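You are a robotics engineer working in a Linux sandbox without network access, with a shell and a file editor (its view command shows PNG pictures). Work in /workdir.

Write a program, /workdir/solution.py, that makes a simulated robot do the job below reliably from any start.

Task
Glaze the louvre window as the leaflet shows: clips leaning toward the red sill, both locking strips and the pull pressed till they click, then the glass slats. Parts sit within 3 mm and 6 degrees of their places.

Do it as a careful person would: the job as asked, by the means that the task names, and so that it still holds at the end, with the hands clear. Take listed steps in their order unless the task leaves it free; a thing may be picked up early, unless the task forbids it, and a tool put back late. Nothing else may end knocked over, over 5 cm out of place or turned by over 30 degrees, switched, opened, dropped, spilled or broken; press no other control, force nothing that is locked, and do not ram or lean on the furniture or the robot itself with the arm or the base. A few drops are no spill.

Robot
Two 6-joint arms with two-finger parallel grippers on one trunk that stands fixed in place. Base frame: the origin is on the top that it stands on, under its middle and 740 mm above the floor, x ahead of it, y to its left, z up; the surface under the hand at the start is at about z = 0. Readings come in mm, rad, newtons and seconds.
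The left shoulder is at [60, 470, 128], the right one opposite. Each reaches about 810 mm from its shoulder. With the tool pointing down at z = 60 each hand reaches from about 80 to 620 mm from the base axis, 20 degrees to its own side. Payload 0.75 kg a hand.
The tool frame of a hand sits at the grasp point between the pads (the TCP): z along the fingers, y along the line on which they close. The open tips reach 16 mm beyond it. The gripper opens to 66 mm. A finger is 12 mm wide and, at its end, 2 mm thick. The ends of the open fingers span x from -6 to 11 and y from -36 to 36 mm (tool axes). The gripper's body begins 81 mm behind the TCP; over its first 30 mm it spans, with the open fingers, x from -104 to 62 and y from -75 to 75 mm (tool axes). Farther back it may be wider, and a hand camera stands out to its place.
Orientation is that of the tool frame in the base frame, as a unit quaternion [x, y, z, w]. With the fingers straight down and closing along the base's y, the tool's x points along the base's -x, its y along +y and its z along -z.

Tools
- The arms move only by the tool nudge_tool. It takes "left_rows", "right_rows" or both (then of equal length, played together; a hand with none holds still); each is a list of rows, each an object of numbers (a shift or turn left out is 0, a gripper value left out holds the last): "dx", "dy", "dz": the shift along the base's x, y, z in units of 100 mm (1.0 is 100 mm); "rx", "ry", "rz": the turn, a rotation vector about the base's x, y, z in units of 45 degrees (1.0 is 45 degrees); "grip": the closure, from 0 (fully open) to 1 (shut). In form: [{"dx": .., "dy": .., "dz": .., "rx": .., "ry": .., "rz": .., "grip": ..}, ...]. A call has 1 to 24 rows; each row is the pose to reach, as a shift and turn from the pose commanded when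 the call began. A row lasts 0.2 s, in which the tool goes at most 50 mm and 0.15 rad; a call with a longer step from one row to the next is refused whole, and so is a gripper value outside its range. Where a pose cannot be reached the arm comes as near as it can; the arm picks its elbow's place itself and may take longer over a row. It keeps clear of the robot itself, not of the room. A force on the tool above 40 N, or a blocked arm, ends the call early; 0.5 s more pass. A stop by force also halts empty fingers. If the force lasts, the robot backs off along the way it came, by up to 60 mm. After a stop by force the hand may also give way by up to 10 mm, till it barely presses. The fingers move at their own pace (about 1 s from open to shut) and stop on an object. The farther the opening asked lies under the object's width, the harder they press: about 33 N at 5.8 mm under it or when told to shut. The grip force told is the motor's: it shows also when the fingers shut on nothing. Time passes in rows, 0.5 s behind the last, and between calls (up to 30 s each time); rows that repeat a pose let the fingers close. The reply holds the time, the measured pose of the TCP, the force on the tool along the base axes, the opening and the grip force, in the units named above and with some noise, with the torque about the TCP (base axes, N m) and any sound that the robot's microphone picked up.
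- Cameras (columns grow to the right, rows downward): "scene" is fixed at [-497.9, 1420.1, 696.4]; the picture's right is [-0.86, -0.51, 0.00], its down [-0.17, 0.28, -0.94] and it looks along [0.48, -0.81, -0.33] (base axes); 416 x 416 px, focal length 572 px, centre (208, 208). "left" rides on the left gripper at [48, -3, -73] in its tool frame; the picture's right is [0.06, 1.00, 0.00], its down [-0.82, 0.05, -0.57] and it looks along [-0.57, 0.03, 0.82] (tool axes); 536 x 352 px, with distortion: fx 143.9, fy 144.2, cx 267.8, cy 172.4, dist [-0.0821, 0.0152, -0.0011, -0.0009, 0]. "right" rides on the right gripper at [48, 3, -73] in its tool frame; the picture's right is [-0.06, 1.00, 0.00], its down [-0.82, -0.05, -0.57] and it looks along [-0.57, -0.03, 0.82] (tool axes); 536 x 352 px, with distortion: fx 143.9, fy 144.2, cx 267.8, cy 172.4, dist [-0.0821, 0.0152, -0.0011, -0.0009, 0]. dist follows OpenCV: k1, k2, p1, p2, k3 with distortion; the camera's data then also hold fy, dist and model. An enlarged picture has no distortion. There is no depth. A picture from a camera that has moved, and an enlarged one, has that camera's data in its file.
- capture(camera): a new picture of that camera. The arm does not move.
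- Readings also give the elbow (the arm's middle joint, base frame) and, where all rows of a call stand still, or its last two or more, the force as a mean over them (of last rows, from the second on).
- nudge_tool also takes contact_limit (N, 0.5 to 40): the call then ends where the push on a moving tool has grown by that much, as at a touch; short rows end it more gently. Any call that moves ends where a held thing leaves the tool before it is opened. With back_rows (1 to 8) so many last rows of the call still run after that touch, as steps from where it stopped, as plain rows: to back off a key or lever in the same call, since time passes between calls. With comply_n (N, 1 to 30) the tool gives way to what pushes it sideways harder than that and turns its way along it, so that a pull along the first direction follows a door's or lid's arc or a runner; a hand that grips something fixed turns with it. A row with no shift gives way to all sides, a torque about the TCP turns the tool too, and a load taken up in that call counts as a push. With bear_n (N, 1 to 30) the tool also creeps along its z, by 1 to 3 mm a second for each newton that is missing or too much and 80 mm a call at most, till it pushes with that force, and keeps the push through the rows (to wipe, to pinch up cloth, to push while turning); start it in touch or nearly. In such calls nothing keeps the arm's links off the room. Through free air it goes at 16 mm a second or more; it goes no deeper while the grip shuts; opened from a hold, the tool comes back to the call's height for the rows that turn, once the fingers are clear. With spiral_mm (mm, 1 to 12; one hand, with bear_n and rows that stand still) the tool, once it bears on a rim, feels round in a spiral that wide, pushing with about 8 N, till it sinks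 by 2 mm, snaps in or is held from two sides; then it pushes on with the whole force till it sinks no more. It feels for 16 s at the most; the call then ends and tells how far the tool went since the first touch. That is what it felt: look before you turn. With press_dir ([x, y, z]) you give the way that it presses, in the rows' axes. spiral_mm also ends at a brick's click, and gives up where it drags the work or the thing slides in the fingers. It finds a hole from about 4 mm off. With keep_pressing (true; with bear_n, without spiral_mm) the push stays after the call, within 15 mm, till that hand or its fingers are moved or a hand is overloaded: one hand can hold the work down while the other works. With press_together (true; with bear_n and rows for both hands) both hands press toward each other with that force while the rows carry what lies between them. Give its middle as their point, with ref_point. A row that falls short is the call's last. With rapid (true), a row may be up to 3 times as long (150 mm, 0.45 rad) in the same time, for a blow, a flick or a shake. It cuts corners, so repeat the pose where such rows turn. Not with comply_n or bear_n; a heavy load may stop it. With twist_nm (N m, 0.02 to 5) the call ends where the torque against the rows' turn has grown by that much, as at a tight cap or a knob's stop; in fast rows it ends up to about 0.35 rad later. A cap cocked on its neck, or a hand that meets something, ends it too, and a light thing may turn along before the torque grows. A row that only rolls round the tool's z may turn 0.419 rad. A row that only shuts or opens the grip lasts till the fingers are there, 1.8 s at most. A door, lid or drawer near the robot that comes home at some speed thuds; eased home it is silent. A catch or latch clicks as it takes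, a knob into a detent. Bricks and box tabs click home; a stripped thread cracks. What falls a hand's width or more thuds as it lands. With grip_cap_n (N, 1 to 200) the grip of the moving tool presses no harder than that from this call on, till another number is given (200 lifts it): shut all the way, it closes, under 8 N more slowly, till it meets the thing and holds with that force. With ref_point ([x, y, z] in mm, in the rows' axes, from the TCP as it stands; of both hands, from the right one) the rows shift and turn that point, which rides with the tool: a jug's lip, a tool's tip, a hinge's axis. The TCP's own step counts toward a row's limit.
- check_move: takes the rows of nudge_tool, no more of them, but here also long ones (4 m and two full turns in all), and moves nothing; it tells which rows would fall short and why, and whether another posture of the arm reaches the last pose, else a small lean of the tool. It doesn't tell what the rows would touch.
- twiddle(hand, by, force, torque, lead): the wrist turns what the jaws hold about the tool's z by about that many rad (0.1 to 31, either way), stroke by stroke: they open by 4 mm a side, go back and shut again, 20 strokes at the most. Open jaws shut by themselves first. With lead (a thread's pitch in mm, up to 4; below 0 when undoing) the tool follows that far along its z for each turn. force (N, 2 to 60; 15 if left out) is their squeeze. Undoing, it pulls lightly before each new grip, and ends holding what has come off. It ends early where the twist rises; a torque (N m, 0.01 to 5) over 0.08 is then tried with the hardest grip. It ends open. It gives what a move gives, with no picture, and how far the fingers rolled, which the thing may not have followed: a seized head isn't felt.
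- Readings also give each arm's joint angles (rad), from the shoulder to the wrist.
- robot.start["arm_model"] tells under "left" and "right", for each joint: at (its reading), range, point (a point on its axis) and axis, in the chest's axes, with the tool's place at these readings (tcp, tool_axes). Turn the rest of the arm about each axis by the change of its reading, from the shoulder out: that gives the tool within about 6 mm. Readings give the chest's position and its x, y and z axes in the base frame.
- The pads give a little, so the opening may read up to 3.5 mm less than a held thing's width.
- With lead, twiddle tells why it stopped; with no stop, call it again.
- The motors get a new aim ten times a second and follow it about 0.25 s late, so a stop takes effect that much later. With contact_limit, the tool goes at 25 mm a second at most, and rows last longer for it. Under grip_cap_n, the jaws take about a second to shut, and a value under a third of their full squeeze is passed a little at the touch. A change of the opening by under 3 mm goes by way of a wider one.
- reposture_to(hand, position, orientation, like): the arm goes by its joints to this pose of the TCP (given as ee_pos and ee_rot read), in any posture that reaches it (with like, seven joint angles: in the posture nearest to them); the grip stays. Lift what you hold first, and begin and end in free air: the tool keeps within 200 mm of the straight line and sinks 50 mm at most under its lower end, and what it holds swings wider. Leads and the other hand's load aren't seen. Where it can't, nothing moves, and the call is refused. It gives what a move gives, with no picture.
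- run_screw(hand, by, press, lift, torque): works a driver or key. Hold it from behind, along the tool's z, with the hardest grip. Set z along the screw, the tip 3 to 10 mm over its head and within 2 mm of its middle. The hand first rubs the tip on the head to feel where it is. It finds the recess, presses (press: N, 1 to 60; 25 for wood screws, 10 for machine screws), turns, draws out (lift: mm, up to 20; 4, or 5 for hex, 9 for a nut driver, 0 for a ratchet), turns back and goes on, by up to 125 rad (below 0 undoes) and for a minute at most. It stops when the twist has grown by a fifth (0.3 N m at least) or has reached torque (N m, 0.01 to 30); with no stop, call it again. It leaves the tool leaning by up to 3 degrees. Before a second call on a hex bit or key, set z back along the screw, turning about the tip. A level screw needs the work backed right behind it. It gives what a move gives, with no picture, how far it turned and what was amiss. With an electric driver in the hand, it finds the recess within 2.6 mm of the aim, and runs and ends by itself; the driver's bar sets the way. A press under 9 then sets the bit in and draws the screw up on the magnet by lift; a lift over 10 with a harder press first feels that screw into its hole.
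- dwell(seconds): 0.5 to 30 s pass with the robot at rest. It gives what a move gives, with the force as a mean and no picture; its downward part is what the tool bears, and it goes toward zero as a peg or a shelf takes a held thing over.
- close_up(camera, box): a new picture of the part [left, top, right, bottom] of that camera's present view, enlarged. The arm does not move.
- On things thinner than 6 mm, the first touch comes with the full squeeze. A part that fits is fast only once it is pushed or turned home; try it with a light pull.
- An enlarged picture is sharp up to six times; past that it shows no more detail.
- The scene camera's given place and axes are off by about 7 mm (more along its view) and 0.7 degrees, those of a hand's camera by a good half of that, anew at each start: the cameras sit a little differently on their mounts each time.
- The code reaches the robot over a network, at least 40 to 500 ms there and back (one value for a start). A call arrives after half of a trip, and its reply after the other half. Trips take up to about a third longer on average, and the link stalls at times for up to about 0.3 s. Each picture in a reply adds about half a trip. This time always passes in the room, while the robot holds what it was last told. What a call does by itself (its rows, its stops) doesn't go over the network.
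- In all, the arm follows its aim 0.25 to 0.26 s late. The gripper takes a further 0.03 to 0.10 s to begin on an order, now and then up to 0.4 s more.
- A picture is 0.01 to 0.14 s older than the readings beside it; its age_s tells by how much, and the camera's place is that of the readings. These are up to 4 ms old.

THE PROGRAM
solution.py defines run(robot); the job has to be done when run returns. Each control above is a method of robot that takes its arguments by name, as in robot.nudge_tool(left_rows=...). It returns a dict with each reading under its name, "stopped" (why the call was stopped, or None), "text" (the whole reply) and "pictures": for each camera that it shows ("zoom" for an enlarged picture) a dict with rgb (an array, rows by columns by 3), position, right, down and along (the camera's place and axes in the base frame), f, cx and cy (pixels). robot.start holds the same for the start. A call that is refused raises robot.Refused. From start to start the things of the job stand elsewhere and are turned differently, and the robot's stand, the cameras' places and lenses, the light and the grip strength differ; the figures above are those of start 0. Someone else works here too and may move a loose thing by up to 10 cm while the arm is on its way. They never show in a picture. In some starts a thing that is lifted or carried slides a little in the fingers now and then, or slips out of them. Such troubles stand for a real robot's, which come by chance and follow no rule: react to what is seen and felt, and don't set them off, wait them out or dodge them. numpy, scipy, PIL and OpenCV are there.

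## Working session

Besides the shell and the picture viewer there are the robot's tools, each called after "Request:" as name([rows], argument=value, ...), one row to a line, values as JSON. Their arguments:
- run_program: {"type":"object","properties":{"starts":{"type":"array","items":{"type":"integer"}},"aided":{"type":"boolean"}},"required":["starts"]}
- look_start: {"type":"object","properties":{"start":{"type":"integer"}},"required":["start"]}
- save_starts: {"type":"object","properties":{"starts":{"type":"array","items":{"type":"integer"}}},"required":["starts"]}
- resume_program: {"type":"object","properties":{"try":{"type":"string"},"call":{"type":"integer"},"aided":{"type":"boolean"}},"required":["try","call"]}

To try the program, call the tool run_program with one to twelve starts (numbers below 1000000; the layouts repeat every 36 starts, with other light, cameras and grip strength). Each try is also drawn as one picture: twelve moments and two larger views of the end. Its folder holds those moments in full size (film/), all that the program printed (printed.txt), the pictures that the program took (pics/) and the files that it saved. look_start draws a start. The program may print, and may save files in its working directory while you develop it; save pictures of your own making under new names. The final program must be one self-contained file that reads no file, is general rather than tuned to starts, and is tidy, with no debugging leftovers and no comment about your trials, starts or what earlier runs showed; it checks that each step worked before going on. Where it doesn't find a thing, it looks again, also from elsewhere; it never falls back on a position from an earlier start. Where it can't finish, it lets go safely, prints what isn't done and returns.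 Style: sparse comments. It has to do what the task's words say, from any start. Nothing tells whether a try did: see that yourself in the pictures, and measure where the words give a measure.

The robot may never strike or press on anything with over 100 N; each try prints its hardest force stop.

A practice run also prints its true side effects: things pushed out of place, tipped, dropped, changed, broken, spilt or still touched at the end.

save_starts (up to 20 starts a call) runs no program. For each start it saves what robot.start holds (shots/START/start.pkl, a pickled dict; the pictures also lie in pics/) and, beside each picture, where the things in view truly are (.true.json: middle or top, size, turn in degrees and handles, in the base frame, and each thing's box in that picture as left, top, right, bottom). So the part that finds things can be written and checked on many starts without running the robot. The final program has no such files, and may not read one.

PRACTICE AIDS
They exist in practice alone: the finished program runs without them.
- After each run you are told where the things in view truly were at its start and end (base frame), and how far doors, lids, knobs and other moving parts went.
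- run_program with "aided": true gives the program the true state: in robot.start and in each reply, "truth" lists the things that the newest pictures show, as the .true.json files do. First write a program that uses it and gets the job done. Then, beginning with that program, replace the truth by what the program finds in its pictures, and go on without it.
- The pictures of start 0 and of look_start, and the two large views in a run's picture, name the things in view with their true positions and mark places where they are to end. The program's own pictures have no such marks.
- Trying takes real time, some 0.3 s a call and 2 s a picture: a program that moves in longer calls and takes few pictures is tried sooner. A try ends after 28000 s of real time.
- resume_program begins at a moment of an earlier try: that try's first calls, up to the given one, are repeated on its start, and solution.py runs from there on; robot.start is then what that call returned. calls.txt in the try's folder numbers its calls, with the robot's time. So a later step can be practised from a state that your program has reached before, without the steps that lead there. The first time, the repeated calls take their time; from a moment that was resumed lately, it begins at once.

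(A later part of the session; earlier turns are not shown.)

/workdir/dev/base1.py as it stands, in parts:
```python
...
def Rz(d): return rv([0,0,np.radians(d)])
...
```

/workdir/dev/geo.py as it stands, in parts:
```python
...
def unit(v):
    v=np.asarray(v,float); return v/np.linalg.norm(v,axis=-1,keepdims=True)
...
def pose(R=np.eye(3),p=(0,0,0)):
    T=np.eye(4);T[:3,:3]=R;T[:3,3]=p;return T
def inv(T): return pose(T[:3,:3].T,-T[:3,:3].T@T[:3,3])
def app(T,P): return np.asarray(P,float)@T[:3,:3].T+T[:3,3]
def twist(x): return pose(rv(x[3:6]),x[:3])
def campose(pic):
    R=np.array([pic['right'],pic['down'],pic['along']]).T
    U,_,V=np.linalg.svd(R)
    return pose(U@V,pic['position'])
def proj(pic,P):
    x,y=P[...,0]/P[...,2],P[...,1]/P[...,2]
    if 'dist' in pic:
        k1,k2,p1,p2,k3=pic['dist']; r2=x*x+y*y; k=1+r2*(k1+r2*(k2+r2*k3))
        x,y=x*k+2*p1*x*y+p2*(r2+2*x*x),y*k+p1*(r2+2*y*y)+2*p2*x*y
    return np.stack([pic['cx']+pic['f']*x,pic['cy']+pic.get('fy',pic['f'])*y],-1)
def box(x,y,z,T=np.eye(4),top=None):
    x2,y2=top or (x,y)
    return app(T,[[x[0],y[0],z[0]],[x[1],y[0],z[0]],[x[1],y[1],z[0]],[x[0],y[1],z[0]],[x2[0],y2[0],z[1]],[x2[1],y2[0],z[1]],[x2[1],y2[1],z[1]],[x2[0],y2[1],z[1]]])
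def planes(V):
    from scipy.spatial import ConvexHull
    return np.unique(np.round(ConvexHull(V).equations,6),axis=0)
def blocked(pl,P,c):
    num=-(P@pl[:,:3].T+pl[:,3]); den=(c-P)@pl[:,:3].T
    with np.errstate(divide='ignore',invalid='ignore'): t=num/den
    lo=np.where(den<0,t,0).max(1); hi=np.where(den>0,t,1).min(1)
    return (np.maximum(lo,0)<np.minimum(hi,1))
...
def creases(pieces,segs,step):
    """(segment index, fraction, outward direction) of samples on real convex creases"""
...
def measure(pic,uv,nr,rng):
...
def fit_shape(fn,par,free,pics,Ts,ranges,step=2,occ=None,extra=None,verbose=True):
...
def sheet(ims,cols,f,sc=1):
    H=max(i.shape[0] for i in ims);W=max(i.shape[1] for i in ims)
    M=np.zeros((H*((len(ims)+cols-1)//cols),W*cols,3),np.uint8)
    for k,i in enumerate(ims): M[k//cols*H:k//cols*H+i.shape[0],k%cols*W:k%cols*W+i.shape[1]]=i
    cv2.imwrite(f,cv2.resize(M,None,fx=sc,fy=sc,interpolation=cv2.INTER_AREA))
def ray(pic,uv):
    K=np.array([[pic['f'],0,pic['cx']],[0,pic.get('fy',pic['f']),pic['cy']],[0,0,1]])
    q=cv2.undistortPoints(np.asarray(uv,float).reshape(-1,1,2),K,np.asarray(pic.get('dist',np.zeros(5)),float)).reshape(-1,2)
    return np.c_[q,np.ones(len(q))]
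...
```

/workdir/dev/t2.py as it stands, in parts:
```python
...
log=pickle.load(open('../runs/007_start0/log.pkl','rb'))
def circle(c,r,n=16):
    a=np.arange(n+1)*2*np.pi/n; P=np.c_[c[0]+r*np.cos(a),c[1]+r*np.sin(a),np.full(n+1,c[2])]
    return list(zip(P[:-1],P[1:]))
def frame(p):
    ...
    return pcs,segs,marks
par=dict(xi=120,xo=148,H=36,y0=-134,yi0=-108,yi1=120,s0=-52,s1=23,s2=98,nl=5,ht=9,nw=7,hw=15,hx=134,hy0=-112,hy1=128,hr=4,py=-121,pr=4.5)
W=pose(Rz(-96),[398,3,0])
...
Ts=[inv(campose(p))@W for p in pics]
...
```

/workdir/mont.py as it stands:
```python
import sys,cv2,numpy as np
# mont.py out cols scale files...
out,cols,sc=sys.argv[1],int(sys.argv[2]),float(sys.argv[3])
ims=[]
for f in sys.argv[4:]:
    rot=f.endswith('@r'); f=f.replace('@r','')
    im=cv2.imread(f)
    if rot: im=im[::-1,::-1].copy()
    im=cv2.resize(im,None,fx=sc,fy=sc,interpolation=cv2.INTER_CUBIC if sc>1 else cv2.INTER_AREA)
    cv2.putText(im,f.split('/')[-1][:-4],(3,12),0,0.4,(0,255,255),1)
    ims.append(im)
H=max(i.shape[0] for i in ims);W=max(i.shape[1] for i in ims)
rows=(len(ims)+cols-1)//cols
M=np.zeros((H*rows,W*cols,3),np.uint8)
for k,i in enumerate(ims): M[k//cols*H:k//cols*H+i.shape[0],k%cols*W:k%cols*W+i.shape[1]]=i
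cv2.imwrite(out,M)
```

Request:
run_program(starts=[0])

```text
start 0: the program ran to its end; ended at 35 s after 33 calls; force stops 0; side effects: none; picture: runs/009_start0/film.png
truly, at the start (base frame, mm): louvre window frame middle [398.0, 3.0, 20.0], turned -96.0 degrees; slat clip middle [101.0, -136.0, 11.0], turned 156.0 degrees; slat clip middle [365.0, -355.0, 16.0], turned -100.0 degrees; slat clip middle [540.0, -361.0, 11.0], turned 109.0 degrees; slat clip middle [153.0, -221.0, 11.0], turned -42.0 degrees; slat clip middle [263.0, -300.0, 13.0], turned -90.0 degrees; slat clip middle [610.0, -281.0, 11.0], turned 90.0 degrees; glass slat middle [255.0, 315.0, 51.0], turned -90.0 degrees; glass slat middle [315.0, 315.0, 51.0], turned -90.0 degrees; glass slat middle [375.0, 315.0, 51.0], turned -90.0 degrees; locking strip middle [355.0, -208.0, 16.0], turned -90.0 degrees; locking strip middle [503.0, -496.0, 10.0], turned -92.0 degrees; brass pull middle [355.0, -257.0, 18.0], turned 30.0 degrees; leaflet middle [671.0, 47.0, 133.0], turned -90.0 degrees
truly, at the end (base frame, mm): louvre window frame middle [398.0, 3.0, 20.0], turned -96.0 degrees; slat clip middle [101.0, -136.0, 11.0], turned 156.0 degrees; slat clip middle [365.0, -355.0, 16.0], turned -100.0 degrees; slat clip middle [540.0, -361.0, 11.0], turned 109.0 degrees; slat clip middle [153.0, -221.0, 11.0], turned -42.0 degrees; slat clip middle [263.0, -300.0, 13.0], turned -90.0 degrees; slat clip middle [610.0, -281.0, 11.0], turned 90.0 degrees; glass slat middle [255.0, 315.0, 51.0], turned -90.0 degrees; glass slat middle [315.0, 315.0, 51.0], turned -90.0 degrees; glass slat middle [375.0, 315.0, 51.0], turned -90.0 degrees; locking strip middle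 [355.0, -208.0, 16.0], turned -90.0 degrees; locking strip middle [503.0, -496.0, 10.0], turned -92.0 degrees; brass pull middle [355.0, -257.0, 18.0], turned 30.0 degrees; leaflet middle [671.0, 47.0, 133.0], turned -90.0 degrees
0 65.9 0.2
0.4 40.0 0.0
0.75 17.0 0.0
1 0.0 25.6
60 [ -0.4    2.77 -10.13] [-7.0, 7.7, -4.5] 
40 [ -0.7    3.82 -10.88] [-6.4, 9.0, -3.3] 
30 [ -0.1    4.39 -12.11] [-7.4, 8.2, -3.2] 
20 [ -0.2    4.36 -11.94] [-7.2, 8.3, -3.8] 
10 [  0.1    4.83 -12.07] [-6.1, 7.4, -1.8] 
0 [ -0.1   5.1 -12. ] [-7.2, 8.6, -2.7]
```

```bash
cd /workdir; R=$(ls -d runs/* | tail -1); echo $R; python3 mont.py v/b.png 3 1 $(ls $R/pics/*.png | grep -v 000_)
```

```text
runs/009_start0
```

View /workdir/v/b.png

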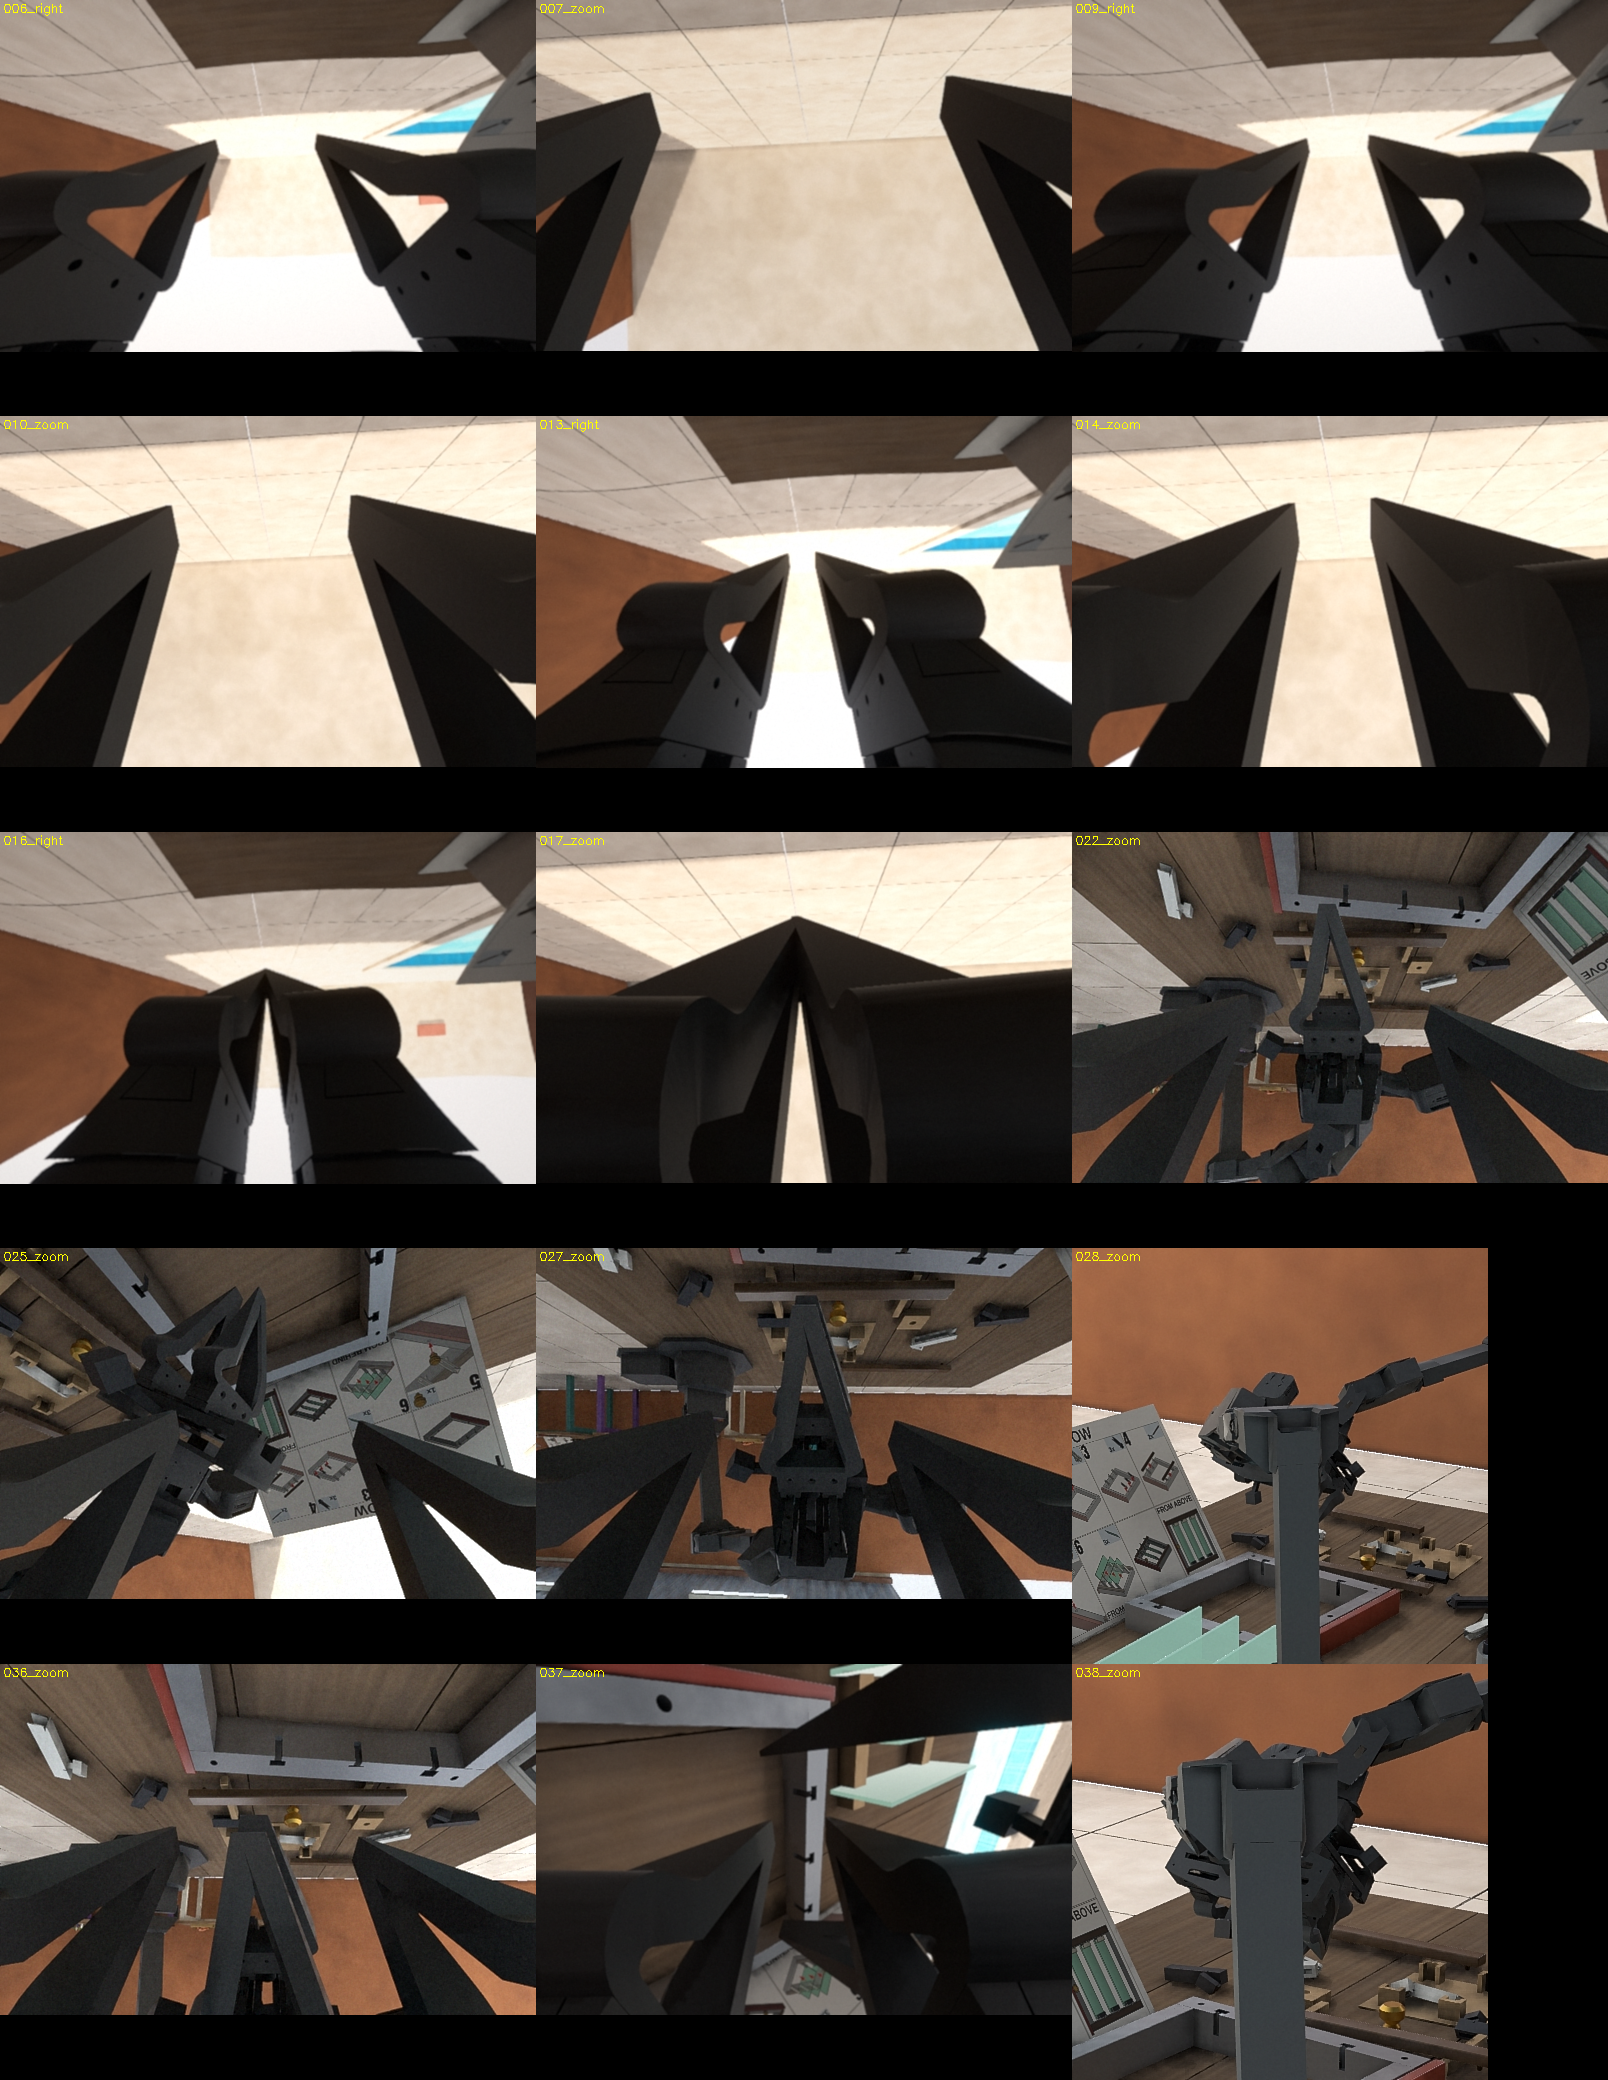

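```bash
cd /workdir/dev; cat > t6.py <<'E'
from geo import *
log=pickle.load(open('../runs/009_start0/log.pkl','rb'))
R=np.array([[-.06,1,0],[-.8166,-.049,-.5745],[-.5735,-.0344,.8182]]).T
U,_,V=np.linalg.svd(R);R=U@V
C=pose(R,[48,3,-73])
def tri(obs):
    A=[];b=[]
    for i,side,uv in obs:
        w=log[i][1]['right_gripper_width']; d=unit(R@ray(log[i][2],uv)[0]); M=np.eye(3)-np.outer(d,d)
        # point = (x, side*(w/2+y)+y0, z)
        A.append(M@np.array([[1,0,0,0],[0,side,0,1],[0,0,1,0]])); b.append(M@(C[:3,3]-[0,side*w/2,0]))
    A=np.vstack(A+[[[0,0,0,.001]]]);b=np.r_[np.concatenate(b),0]
    x=np.linalg.lstsq(A,b,rcond=None)[0]; return x,abs(A@x-b).max()
P={'tipA':[(1,-1,(114,93)),(1,1,(410,76)),(3,-1,(172,90)),(3,1,(352,79)),(5,-1,(224,87)),(5,1,(300,82))],
'tipB':[(1,-1,(125,132)),(1,1,(404,117)),(3,-1,(179,129)),(3,1,(348,121)),(5,-1,(227,126)),(5,1,(299,123))],
'knee':[(0,-1,(130,172)),(0,1,(412,155)),(2,-1,(160,169)),(2,1,(375,154)),(4,-1,(190,153)),(4,1,(347,154))],
'heel':[(0,-1,(178,280)),(0,1,(366,274)),(2,-1,(206,282)),(2,1,(332,278)),(4,-1,(229,285)),(4,1,(306,284))],
'base':[(0,-1,(137,340)),(0,1,(410,337)),(2,-1,(173,340)),(2,1,(366,339)),(4,-1,(213,340)),(4,1,(325,340))],
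'cyl':[(2,-1,(22,222)),(2,1,(518,203)),(4,-1,(81,215)),(4,1,(450,205)),(6,-1,(124,212)),(6,1,(400,205))],
'cyltop':[(2,-1,(52,178)),(2,1,(478,156)),(4,-1,(105,170)),(4,1,(420,158)),(6,-1,(140,168)),(6,1,(372,156))]}
for k,v in P.items(): print(k,*tri(v))
im=[cv2.resize((255*(log[i][2]['rgb'][...,::-1]/255.)**.5).astype(np.uint8),None,fx=1.6,fy=1.6) for i in (0,1,8,10)]
sheet(im,2,'../v/a.png')
E
python3 t6.py
```

```text
tipA [13.8  -0.03 16.01 -0.24] 0.21325662367967402
tipB [ 3.9  -0.02 16.16 -0.49] 0.192809323707122
knee [ 25.14  16.3  -33.07   1.19] 3.126665882877969
heel [-20.92   6.83 -52.93  -0.86] 1.0137509320929894
base [-14.87   8.43 -70.32  -0.61] 0.6306827005459525
cyl [ 29.3   24.25 -58.01  -0.23] 0.6794440318428556
cyltop [ 35.36  20.6  -52.39  -0.33] 0.4881873358382194
```

View /workdir/v/a.png

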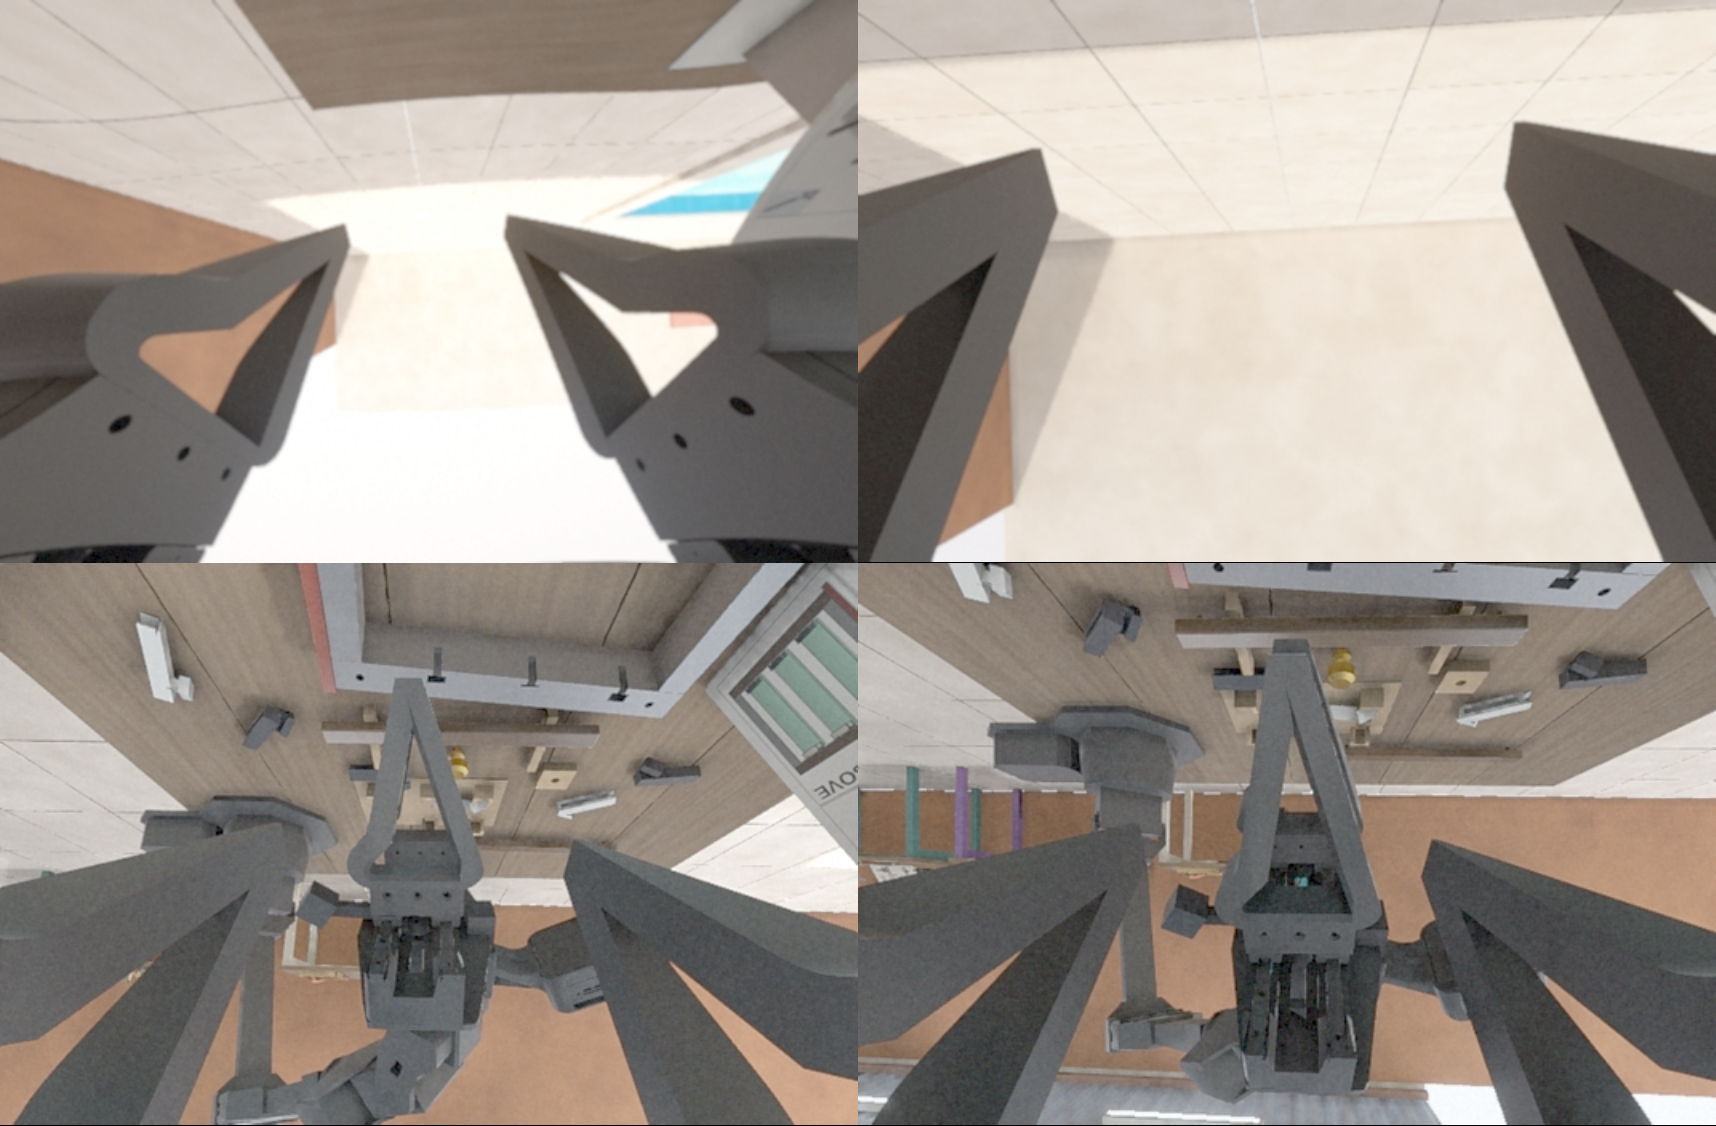

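```bash
cd /workdir/dev; cat > fing.py <<'E'
from geo import *
def mountR(n):
    sg=1 if n=='left' else -1
    al=unit([-.5735,.034*sg,.8182]); r=np.array([.0595*sg,1,0]); r=unit(r-al*(r@al)); return np.array([r,np.cross(al,r),al]).T
def mount(n): return pose(mountR(n),[47.3,-3*(1 if n=='left' else -1),-72.8])
FP=dict(ax=8.4,bx=-1.5,th=1.6,hx=-26.3,hy=6.8,kx=19.5,ky=16.3)
def fsegs(p,w):
    out=[]
    for s in (-1,1):
        Y=lambda y:s*(w/2+y)
        A=np.array([p['ax'],Y(0),16]);B=np.array([p['bx'],Y(0),16]);A2=np.array([p['ax'],Y(p['th']),16])
        H=np.array([p['hx'],Y(p['hy']),-53]);K=np.array([p['kx'],Y(p['ky']),-33])
        out+=[(A,B,6),(B,B+(H-B)*.9,30),(A2,A2+(K-A2)*.55,20)]
    P=np.concatenate([a+(b-a)*((np.arange(n)+.7)/(n+.4))[:,None] for a,b,n in out]); D=np.concatenate([np.tile(unit(b-a),(n,1)) for a,b,n in out])
    return P,D
def hulls(w):
    out=[]
    for s in (-1,1):
        for V in ([(-2,-.3,16.5),(9,-.3,16.5),(-2,2,16.5),(9,2,16.5),(20,17,-33),(20,4,-33),(23,5,-53),(23,24,-53),(-27,6,-53),(-27,24,-53)],
                  [(x,y,z) for y in (5.5,26) for x,z in ((20,-34),(28,-44),(31,-50),(31,-57),(27,-62),(-27,-62),(-27,-50))],
                  [(x,y,z) for x in (-22,22) for y,z in ((7,-60),(28,-60),(7,-82),(44,-82))]):
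            V=np.array(V,float);V[:,1]=s*(V[:,1]+w/2);out.append(V)
    out.append(box((-104,25),(-75,75),(-110,-81)))
    return out
def fitmount(pic,w,M,FP=FP):
    P,D=fsegs(FP,w)
    g=cv2.GaussianBlur(pic['rgb'].astype(np.float32).mean(2),(0,0),1)
    def pr(d):
        T=inv(pose(M[:3,:3],M[:3,3]+d)); uv=proj(pic,app(T,P)); t=unit(proj(pic,app(T,P+.1*D))-uv); return uv,np.stack([t[:,1],-t[:,0]],1)
    uv,nr=pr(np.zeros(3)); side=np.sign(P[:,1]); 
    Q=P+np.c_[0*side,side*3,0*side]; Q[:,0]=Q[:,0]*.8+.7
    sg=np.sign(((proj(pic,app(inv(M),Q))-uv)*nr).sum(1))[:,None]
    G=np.mgrid[-12:12.1:1.5,-9:9.1:1.5,-12:12.1:1.5].reshape(3,-1).T
    U=proj(pic,(P[None]-M[:3,3]-G[:,None])@M[:3,:3]); lg=np.log(g+10)
    sm=lambda U:cv2.remap(lg,U[...,0].astype(np.float32),U[...,1].astype(np.float32),cv2.INTER_LINEAR)
    sc=np.clip(sm(U-2*sg*nr)-sm(U+2*sg*nr),-.3,.3).mean(1); d=G[sc.argmax()]
    for rng in (3,2,1.5):
        uv,nr=pr(d); m,ok,gr=measure(pic,uv,nr,rng); m=uv+m[:,None]*nr; wt=ok*np.minimum(gr/15,1)
        s=least_squares(lambda x:wt*((pr(x)[0]-m)*nr).sum(1),d,loss='cauchy',f_scale=.3); d=s.x
    return pose(M[:3,:3],M[:3,3]+d),d,s.fun,(m,nr,wt)
def fmask(pic,w,M):
    m=np.zeros(pic['rgb'].shape[:2],np.uint8); h,W=m.shape
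    d=ray(pic,np.mgrid[0:W:2,0:h:2].reshape(2,-1).T)@M[:3,:3].T; c=M[:3,3]; b=np.zeros(len(d),bool)
    for V in hulls(w): b|=blocked(planes(V),c+d*200,c)
    return cv2.resize(b.reshape(-1,(h+1)//2).T.astype(np.uint8),(W,h),interpolation=cv2.INTER_NEAREST)
if __name__=='__main__':
    pics=[(n,pickle.load(open(f'../shots/{s}/start.pkl','rb'))['pictures'][n]) for s in range(36) for n in ('left','right')]
    for it in range(2):
        R=[fitmount(p,65.9,mount(n)) for n,p in pics]; d=np.array([r[1] for r in R])
        print(d[::2].mean(0),d[1::2].mean(0),d.std(0),abs(d).max(0),np.median([np.median(abs(r[2])) for r in R]),max([np.median(abs(r[2])) for r in R]))
        def res(x):
            P,_=fsegs(dict(zip(FP,x)),65.9)
            return np.concatenate([r[3][2]*((proj(p,app(inv(r[0]),P))-r[3][0])*r[3][1]).sum(1) for (n,p),r in zip(pics,R)]+[x-list(FP.values())])
        x=least_squares(res,list(FP.values()),loss='cauchy',f_scale=.3).x; FP.update(zip(FP,x)); print(x)
    ims=[]
    for i in (1,38,39,17):
        p=pics[i][1]; im=(255*(p['rgb'][...,::-1]/255.)**.6).astype(np.uint8).copy(); m=fmask(p,65.9,R[i][0])
        cv2.drawContours(im,cv2.findContours(m,cv2.RETR_LIST,cv2.CHAIN_APPROX_NONE)[0],-1,(0,0,255));ims.append(im)
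    sheet(ims,2,'../v/a.png')
E
export OMP_NUM_THREADS=1; time python3 fing.py
```

```text
[-1.9   2.01  4.33] [-0.41 -0.23  0.45] [3.55 2.84 5.23] [ 7.99  6.09 13.24] 0.1274593070183412 0.3769274972377671
[  8.47  -1.53   0.75 -25.98   6.63  18.93  19.7 ]
[-1.88  2.01  4.51] [-0.43 -0.23  0.4 ] [3.53 2.84 5.17] [ 7.98  6.09 13.26] 0.11273543812852568 0.34815951320026806
[  8.44  -1.54   0.78 -25.73   6.49  18.78  20.54]
real	0m13.785s
user	0m11.967s
sys	0m2.140s
```

View /workdir/v/a.png

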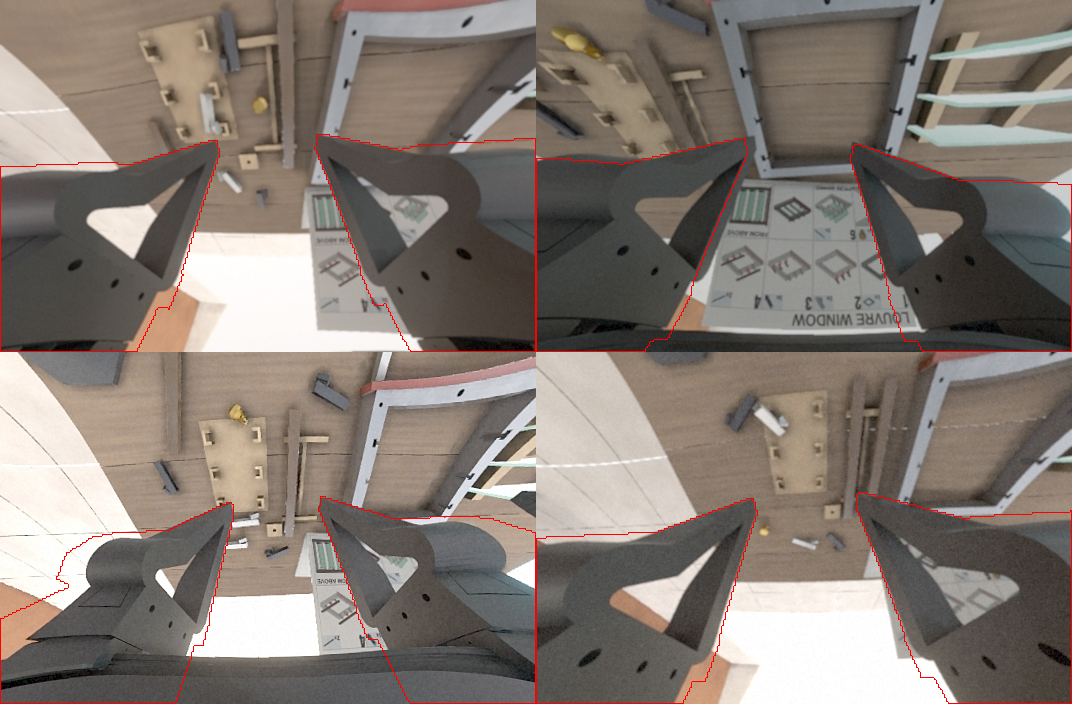

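```bash
cd /workdir/dev; sed -i "s/^FP=dict.*/FP=dict(ax=8.4,bx=-1.5,th=.8,hx=-25.7,hy=6.5,kx=18.8,ky=20.5)/" fing.py; cat > t5.py <<'E'
from fing import *
src=open('t2.py').read(); exec(src[src.index('def circle'):src.index('par=dict')])
def occ(pic,Pc):
    uv=np.clip(proj(pic,Pc),0,[535,351]).astype(int); return pic['_m'][uv[:,1],uv[:,0]]>0
par=dict(xi=120.5,xo=148,H=38,y0=-134,yi0=-112,yi1=122,s0=-54,s1=21,s2=96,nl=5,ht=8,nw=6.5,hw=14.5,hx=134.5,hy0=-115,hy1=126,hr=3.2,py=-123.5,pr=4.2)
g=np.mgrid[-155:156:4.,-150:151:4.].reshape(2,-1).T
top=(abs(g[:,0])<147)&(g[:,1]>-133)&(g[:,1]<145)&~((abs(g[:,0])<122)&(g[:,1]>-113)&(g[:,1]<123))
G=np.c_[g[top],np.full(top.sum(),38)]
from scipy.optimize import minimize
from scipy.ndimage import map_coordinates
def coarse(pic,T):
    im=cv2.GaussianBlur(pic['rgb'].astype(np.float32),(0,0),1)+5
    m=((im[...,2]/im[...,0]>.97)&(im[...,1]>60)&(im[...,1]/im[...,2]<1.02)&(im[...,1]<235)&(pic['_m']==0)).astype(np.float32)
    Pc=app(T,G); uv=proj(pic,Pc); k=(Pc[:,2]>20)&~occ(pic,Pc)&(uv>5).all(1)&(uv<[530,346]).all(1)&(np.linalg.norm(Pc[:,:2],axis=1)<2*Pc[:,2])
    x=np.zeros(6)
    for sg in (8,4,2):
        b=cv2.GaussianBlur(m,(0,0),sg)
        f=lambda x:-map_coordinates(b,proj(pic,app(twist(x*[1,1,1,.005,.005,.005])@T,G[k])).T[::-1],order=1,mode='nearest').mean()+(x[:3]**2).sum()*(1e-3 if sg>3 else 2e-4)
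        x=minimize(f,x,method='Powell',options=dict(xtol=.1,ftol=1e-3)).x
    return twist(x*[1,1,1,.005,.005,.005])@T
if __name__=='__main__':
  out=[]
  for s in (0,9,18):
    log,steps,fr,st=pickle.load(open(f'../runs/008_start{s}/log.pkl','rb'))
    s0=pickle.load(open(f'../shots/{s}/start.pkl','rb'))
    M={n:fitmount(s0['pictures'][n],65.9,mount(n))[0] for n in ('left','right')}
    K={n:cv2.dilate(fmask(s0['pictures'][n],65.9,M[n]),np.ones((7,7))) for n in M}
    for k in K.values(): k[290:]=1
    W=pose(Rz(fr['yaw']),fr['centre'][:2]+[0]); Ts=[];ims=[]
    for n,_,_,r,p in log:
        p['_m']=K[n]
        T=coarse(p,inv(pose(Rot.from_quat(r[n+'_ee_rot']).as_matrix(),r[n+'_ee_pos'])@M[n])@W)
        _,(T,),(im,)=fit_shape(frame,par,[],[p],[T],[5,3,2],step=4,occ=occ,verbose=False); Ts.append(T);ims.append(im[:560])
        p.pop('_g');
    sheet([ims[i] for i in (1,2,25,26)],2,f'../v/a{s}.png',.8)
    out.append((log,fr,Ts,M))
  pickle.dump(out,open('cal.pkl','wb'))
E
export OMP_NUM_THREADS=1; time python3 t5.py
```

```text
real	0m54.587s
user	0m53.865s
sys	0m0.542s
```

View /workdir/v/a9.png

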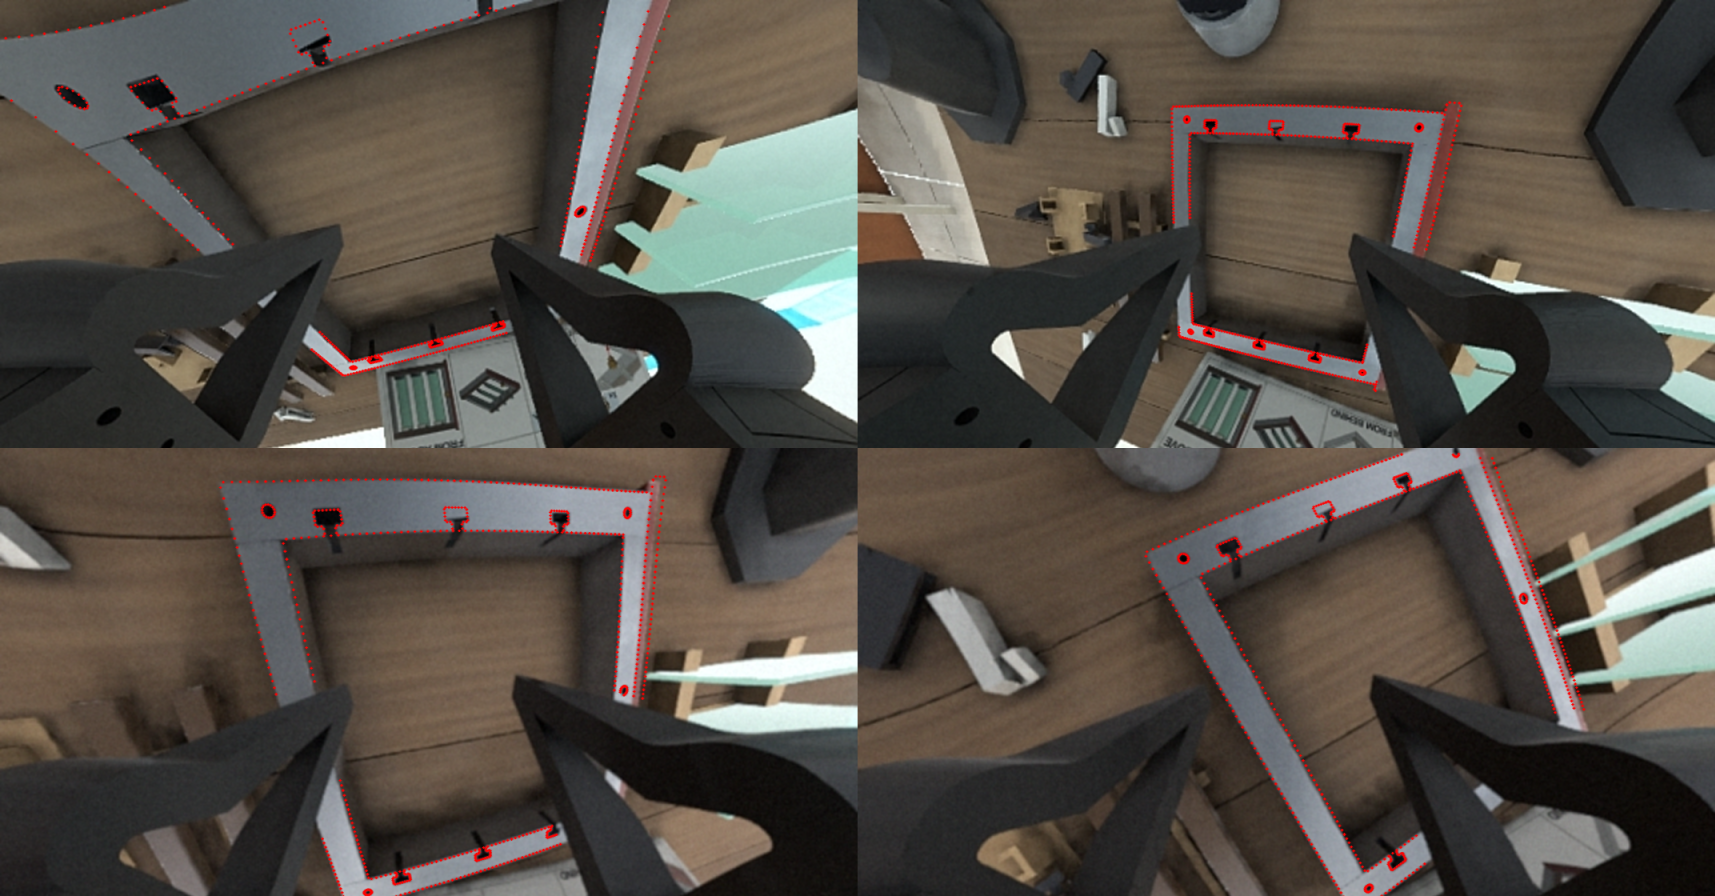

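```bash
cd /workdir/dev; cat > t7.py <<'E'
from t5 import *
from base1 import fk
D=pickle.load(open('cal.pkl','rb'))
pics=[l[4] for d in D for l in d[0]]; Ts=[T for d in D for T in d[2]]; grp=[2*i+(l[0]=='right') for i,d in enumerate(D) for l in d[0]]
free=list(par); lens=np.zeros((6,4))
def P2(pic,l): 
    q=dict(f=pic['f']*(1+l[0]/100),fy=pic['fy']*(1+l[0]/100),cx=pic['cx']+l[1],cy=pic['cy']+l[2],dist=pic['dist']+[l[3]/100,0,0,0,0]); return q
for rng in (3,2,2,1.5,1.5):
    pieces,segs,marks=frame(par); cr=creases(pieces,segs,3)
    for i,(a,b) in enumerate(marks):
        if a[0]>100 and 5<a[1]<40: continue
        n=max(1,int(np.linalg.norm(b-a)/1.5)); cr+=[(len(segs)+i,f,np.array([0,0,1.])) for f in (np.arange(n)+.5)/n]
    I=np.array([c[0] for c in cr]);Fr=np.array([c[1] for c in cr])[:,None];O=np.array([c[2] for c in cr])
    def pts(p):
        _,s,m=frame(p); S=np.array(s+m); return S[I,0]*(1-Fr)+S[I,1]*Fr,unit(S[I,1]-S[I,0])
    P,Dn=pts(par); dP=[(pts({**par,k:par[k]+.01})[0]-P)/.01 for k in free]; pl=[planes(V) for V in pieces]
    ng=len(free)+24; Hs=np.zeros((ng,ng));bs=np.zeros(ng);loc=[];meds=[];infos=[]
    for pic,T,g in zip(pics,Ts,grp):
        c=inv(T)[:3,3]; vis=np.ones(len(P),bool); L=P2(pic,lens[g])
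        for p in pl: vis&=~blocked(p,P+.15*O,c)
        Pc=app(T,P); uv=proj(L,Pc); t=proj(L,app(T,P+.1*Dn))-uv
        vis&=(Pc[:,2]>10)&(uv>3).all(1)&(uv<[532,348]).all(1)&(np.linalg.norm(Pc[:,:2],axis=1)<2.2*Pc[:,2])&~occ(pic,Pc)
        vis&=(I<len(segs))|(np.linalg.norm(Pc,axis=1)<190)
        k=np.flatnonzero(vis); t=unit(t[k]); nr=np.stack([t[:,1],-t[:,0]],1); uv=uv[k]
        d,ok,gr=measure(pic,uv,nr,rng); w=ok*np.minimum(gr/20,1)**2/(1+(d/(rng/5))**2)
        f=lambda L,T,Q:((proj(L,app(T,Q[k]))-uv)*nr).sum(1)
        Jg=np.zeros((len(k),ng))
        for j in range(len(free)): Jg[:,j]=f(L,T,P+.01*dP[j])/.01
        for j in range(4): Jg[:,len(free)+4*g+j]=f(P2(pic,lens[g]+.01*np.eye(4)[j]),T,P)/.01
        Jl=np.stack([f(L,twist(e*1e-4)@T,P)/1e-4 for e in np.eye(6)],1)
        A=(Jl.T*w)@Jl+np.diag([1e-3]*3+[10]*3);B=(Jl.T*w)@Jg;a=Jl.T@(w*d); Ai=np.linalg.inv(A)
        med=np.median(abs(d[ok])); meds.append(med); infos.append(A)
        if med<.3 or rng>2: Hs+=(Jg.T*w)@Jg-B.T@Ai@B;bs+=Jg.T@(w*d)-B.T@Ai@a
        loc.append((Ai,a,B))
    x=np.linalg.solve(Hs+np.eye(ng)*.5,bs)
    for k,v in zip(free,x): par[k]+=v
    lens+=x[len(free):].reshape(6,4)
    Ts=[twist(Ai@(a-B@x))@T for T,(Ai,a,B) in zip(Ts,loc)]
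    print(rng,np.median(meds),np.sum(np.array(meds)>.3))
print({k:round(float(v),2) for k,v in par.items()});print(lens)
pickle.dump([(g,l[0],l[1],{k:v for k,v in l[3].items()},campose(l[4]),T,A,m) for g,l,T,A,m in zip(grp,[l for d in D for l in d[0]],Ts,infos,meds)]+[[(d[1],d[3]) for d in D]],open('cal2.pkl','wb'))
E
export OMP_NUM_THREADS=1; time python3 t7.py
```

```text
3 0.20580024272203445 6
2 0.141025573015213 1
2 0.13243503868579865 1
1.5 0.1293824203312397 1
1.5 0.12755945324897766 1
{'xi': 119.98, 'xo': 147.68, 'H': 39.93, 'y0': -134.49, 'yi0': -112.31, 'yi1': 123.7, 's0': -54.16, 's1': 20.87, 's2': 96.1, 'nl': 5.88, 'ht': 8.26, 'nw': 6.31, 'hw': 14.22, 'hx': 134.36, 'hy0': -114.4, 'hy1': 126.22, 'hr': 3.13, 'py': -123.47, 'pr': 4.03}
[[ 0.06 -0.35 -0.58 -0.02]
 [ 0.46 -0.75 -0.27  0.14]
 [ 0.16 -0.52 -0.43 -0.26]
 [ 0.21 -0.73 -0.6   0.03]
 [ 0.01 -0.31 -0.74 -0.1 ]
 [-0.17 -0.31 -0.94  0.11]]
real	0m4.834s
user	0m4.191s
sys	0m0.491s
```

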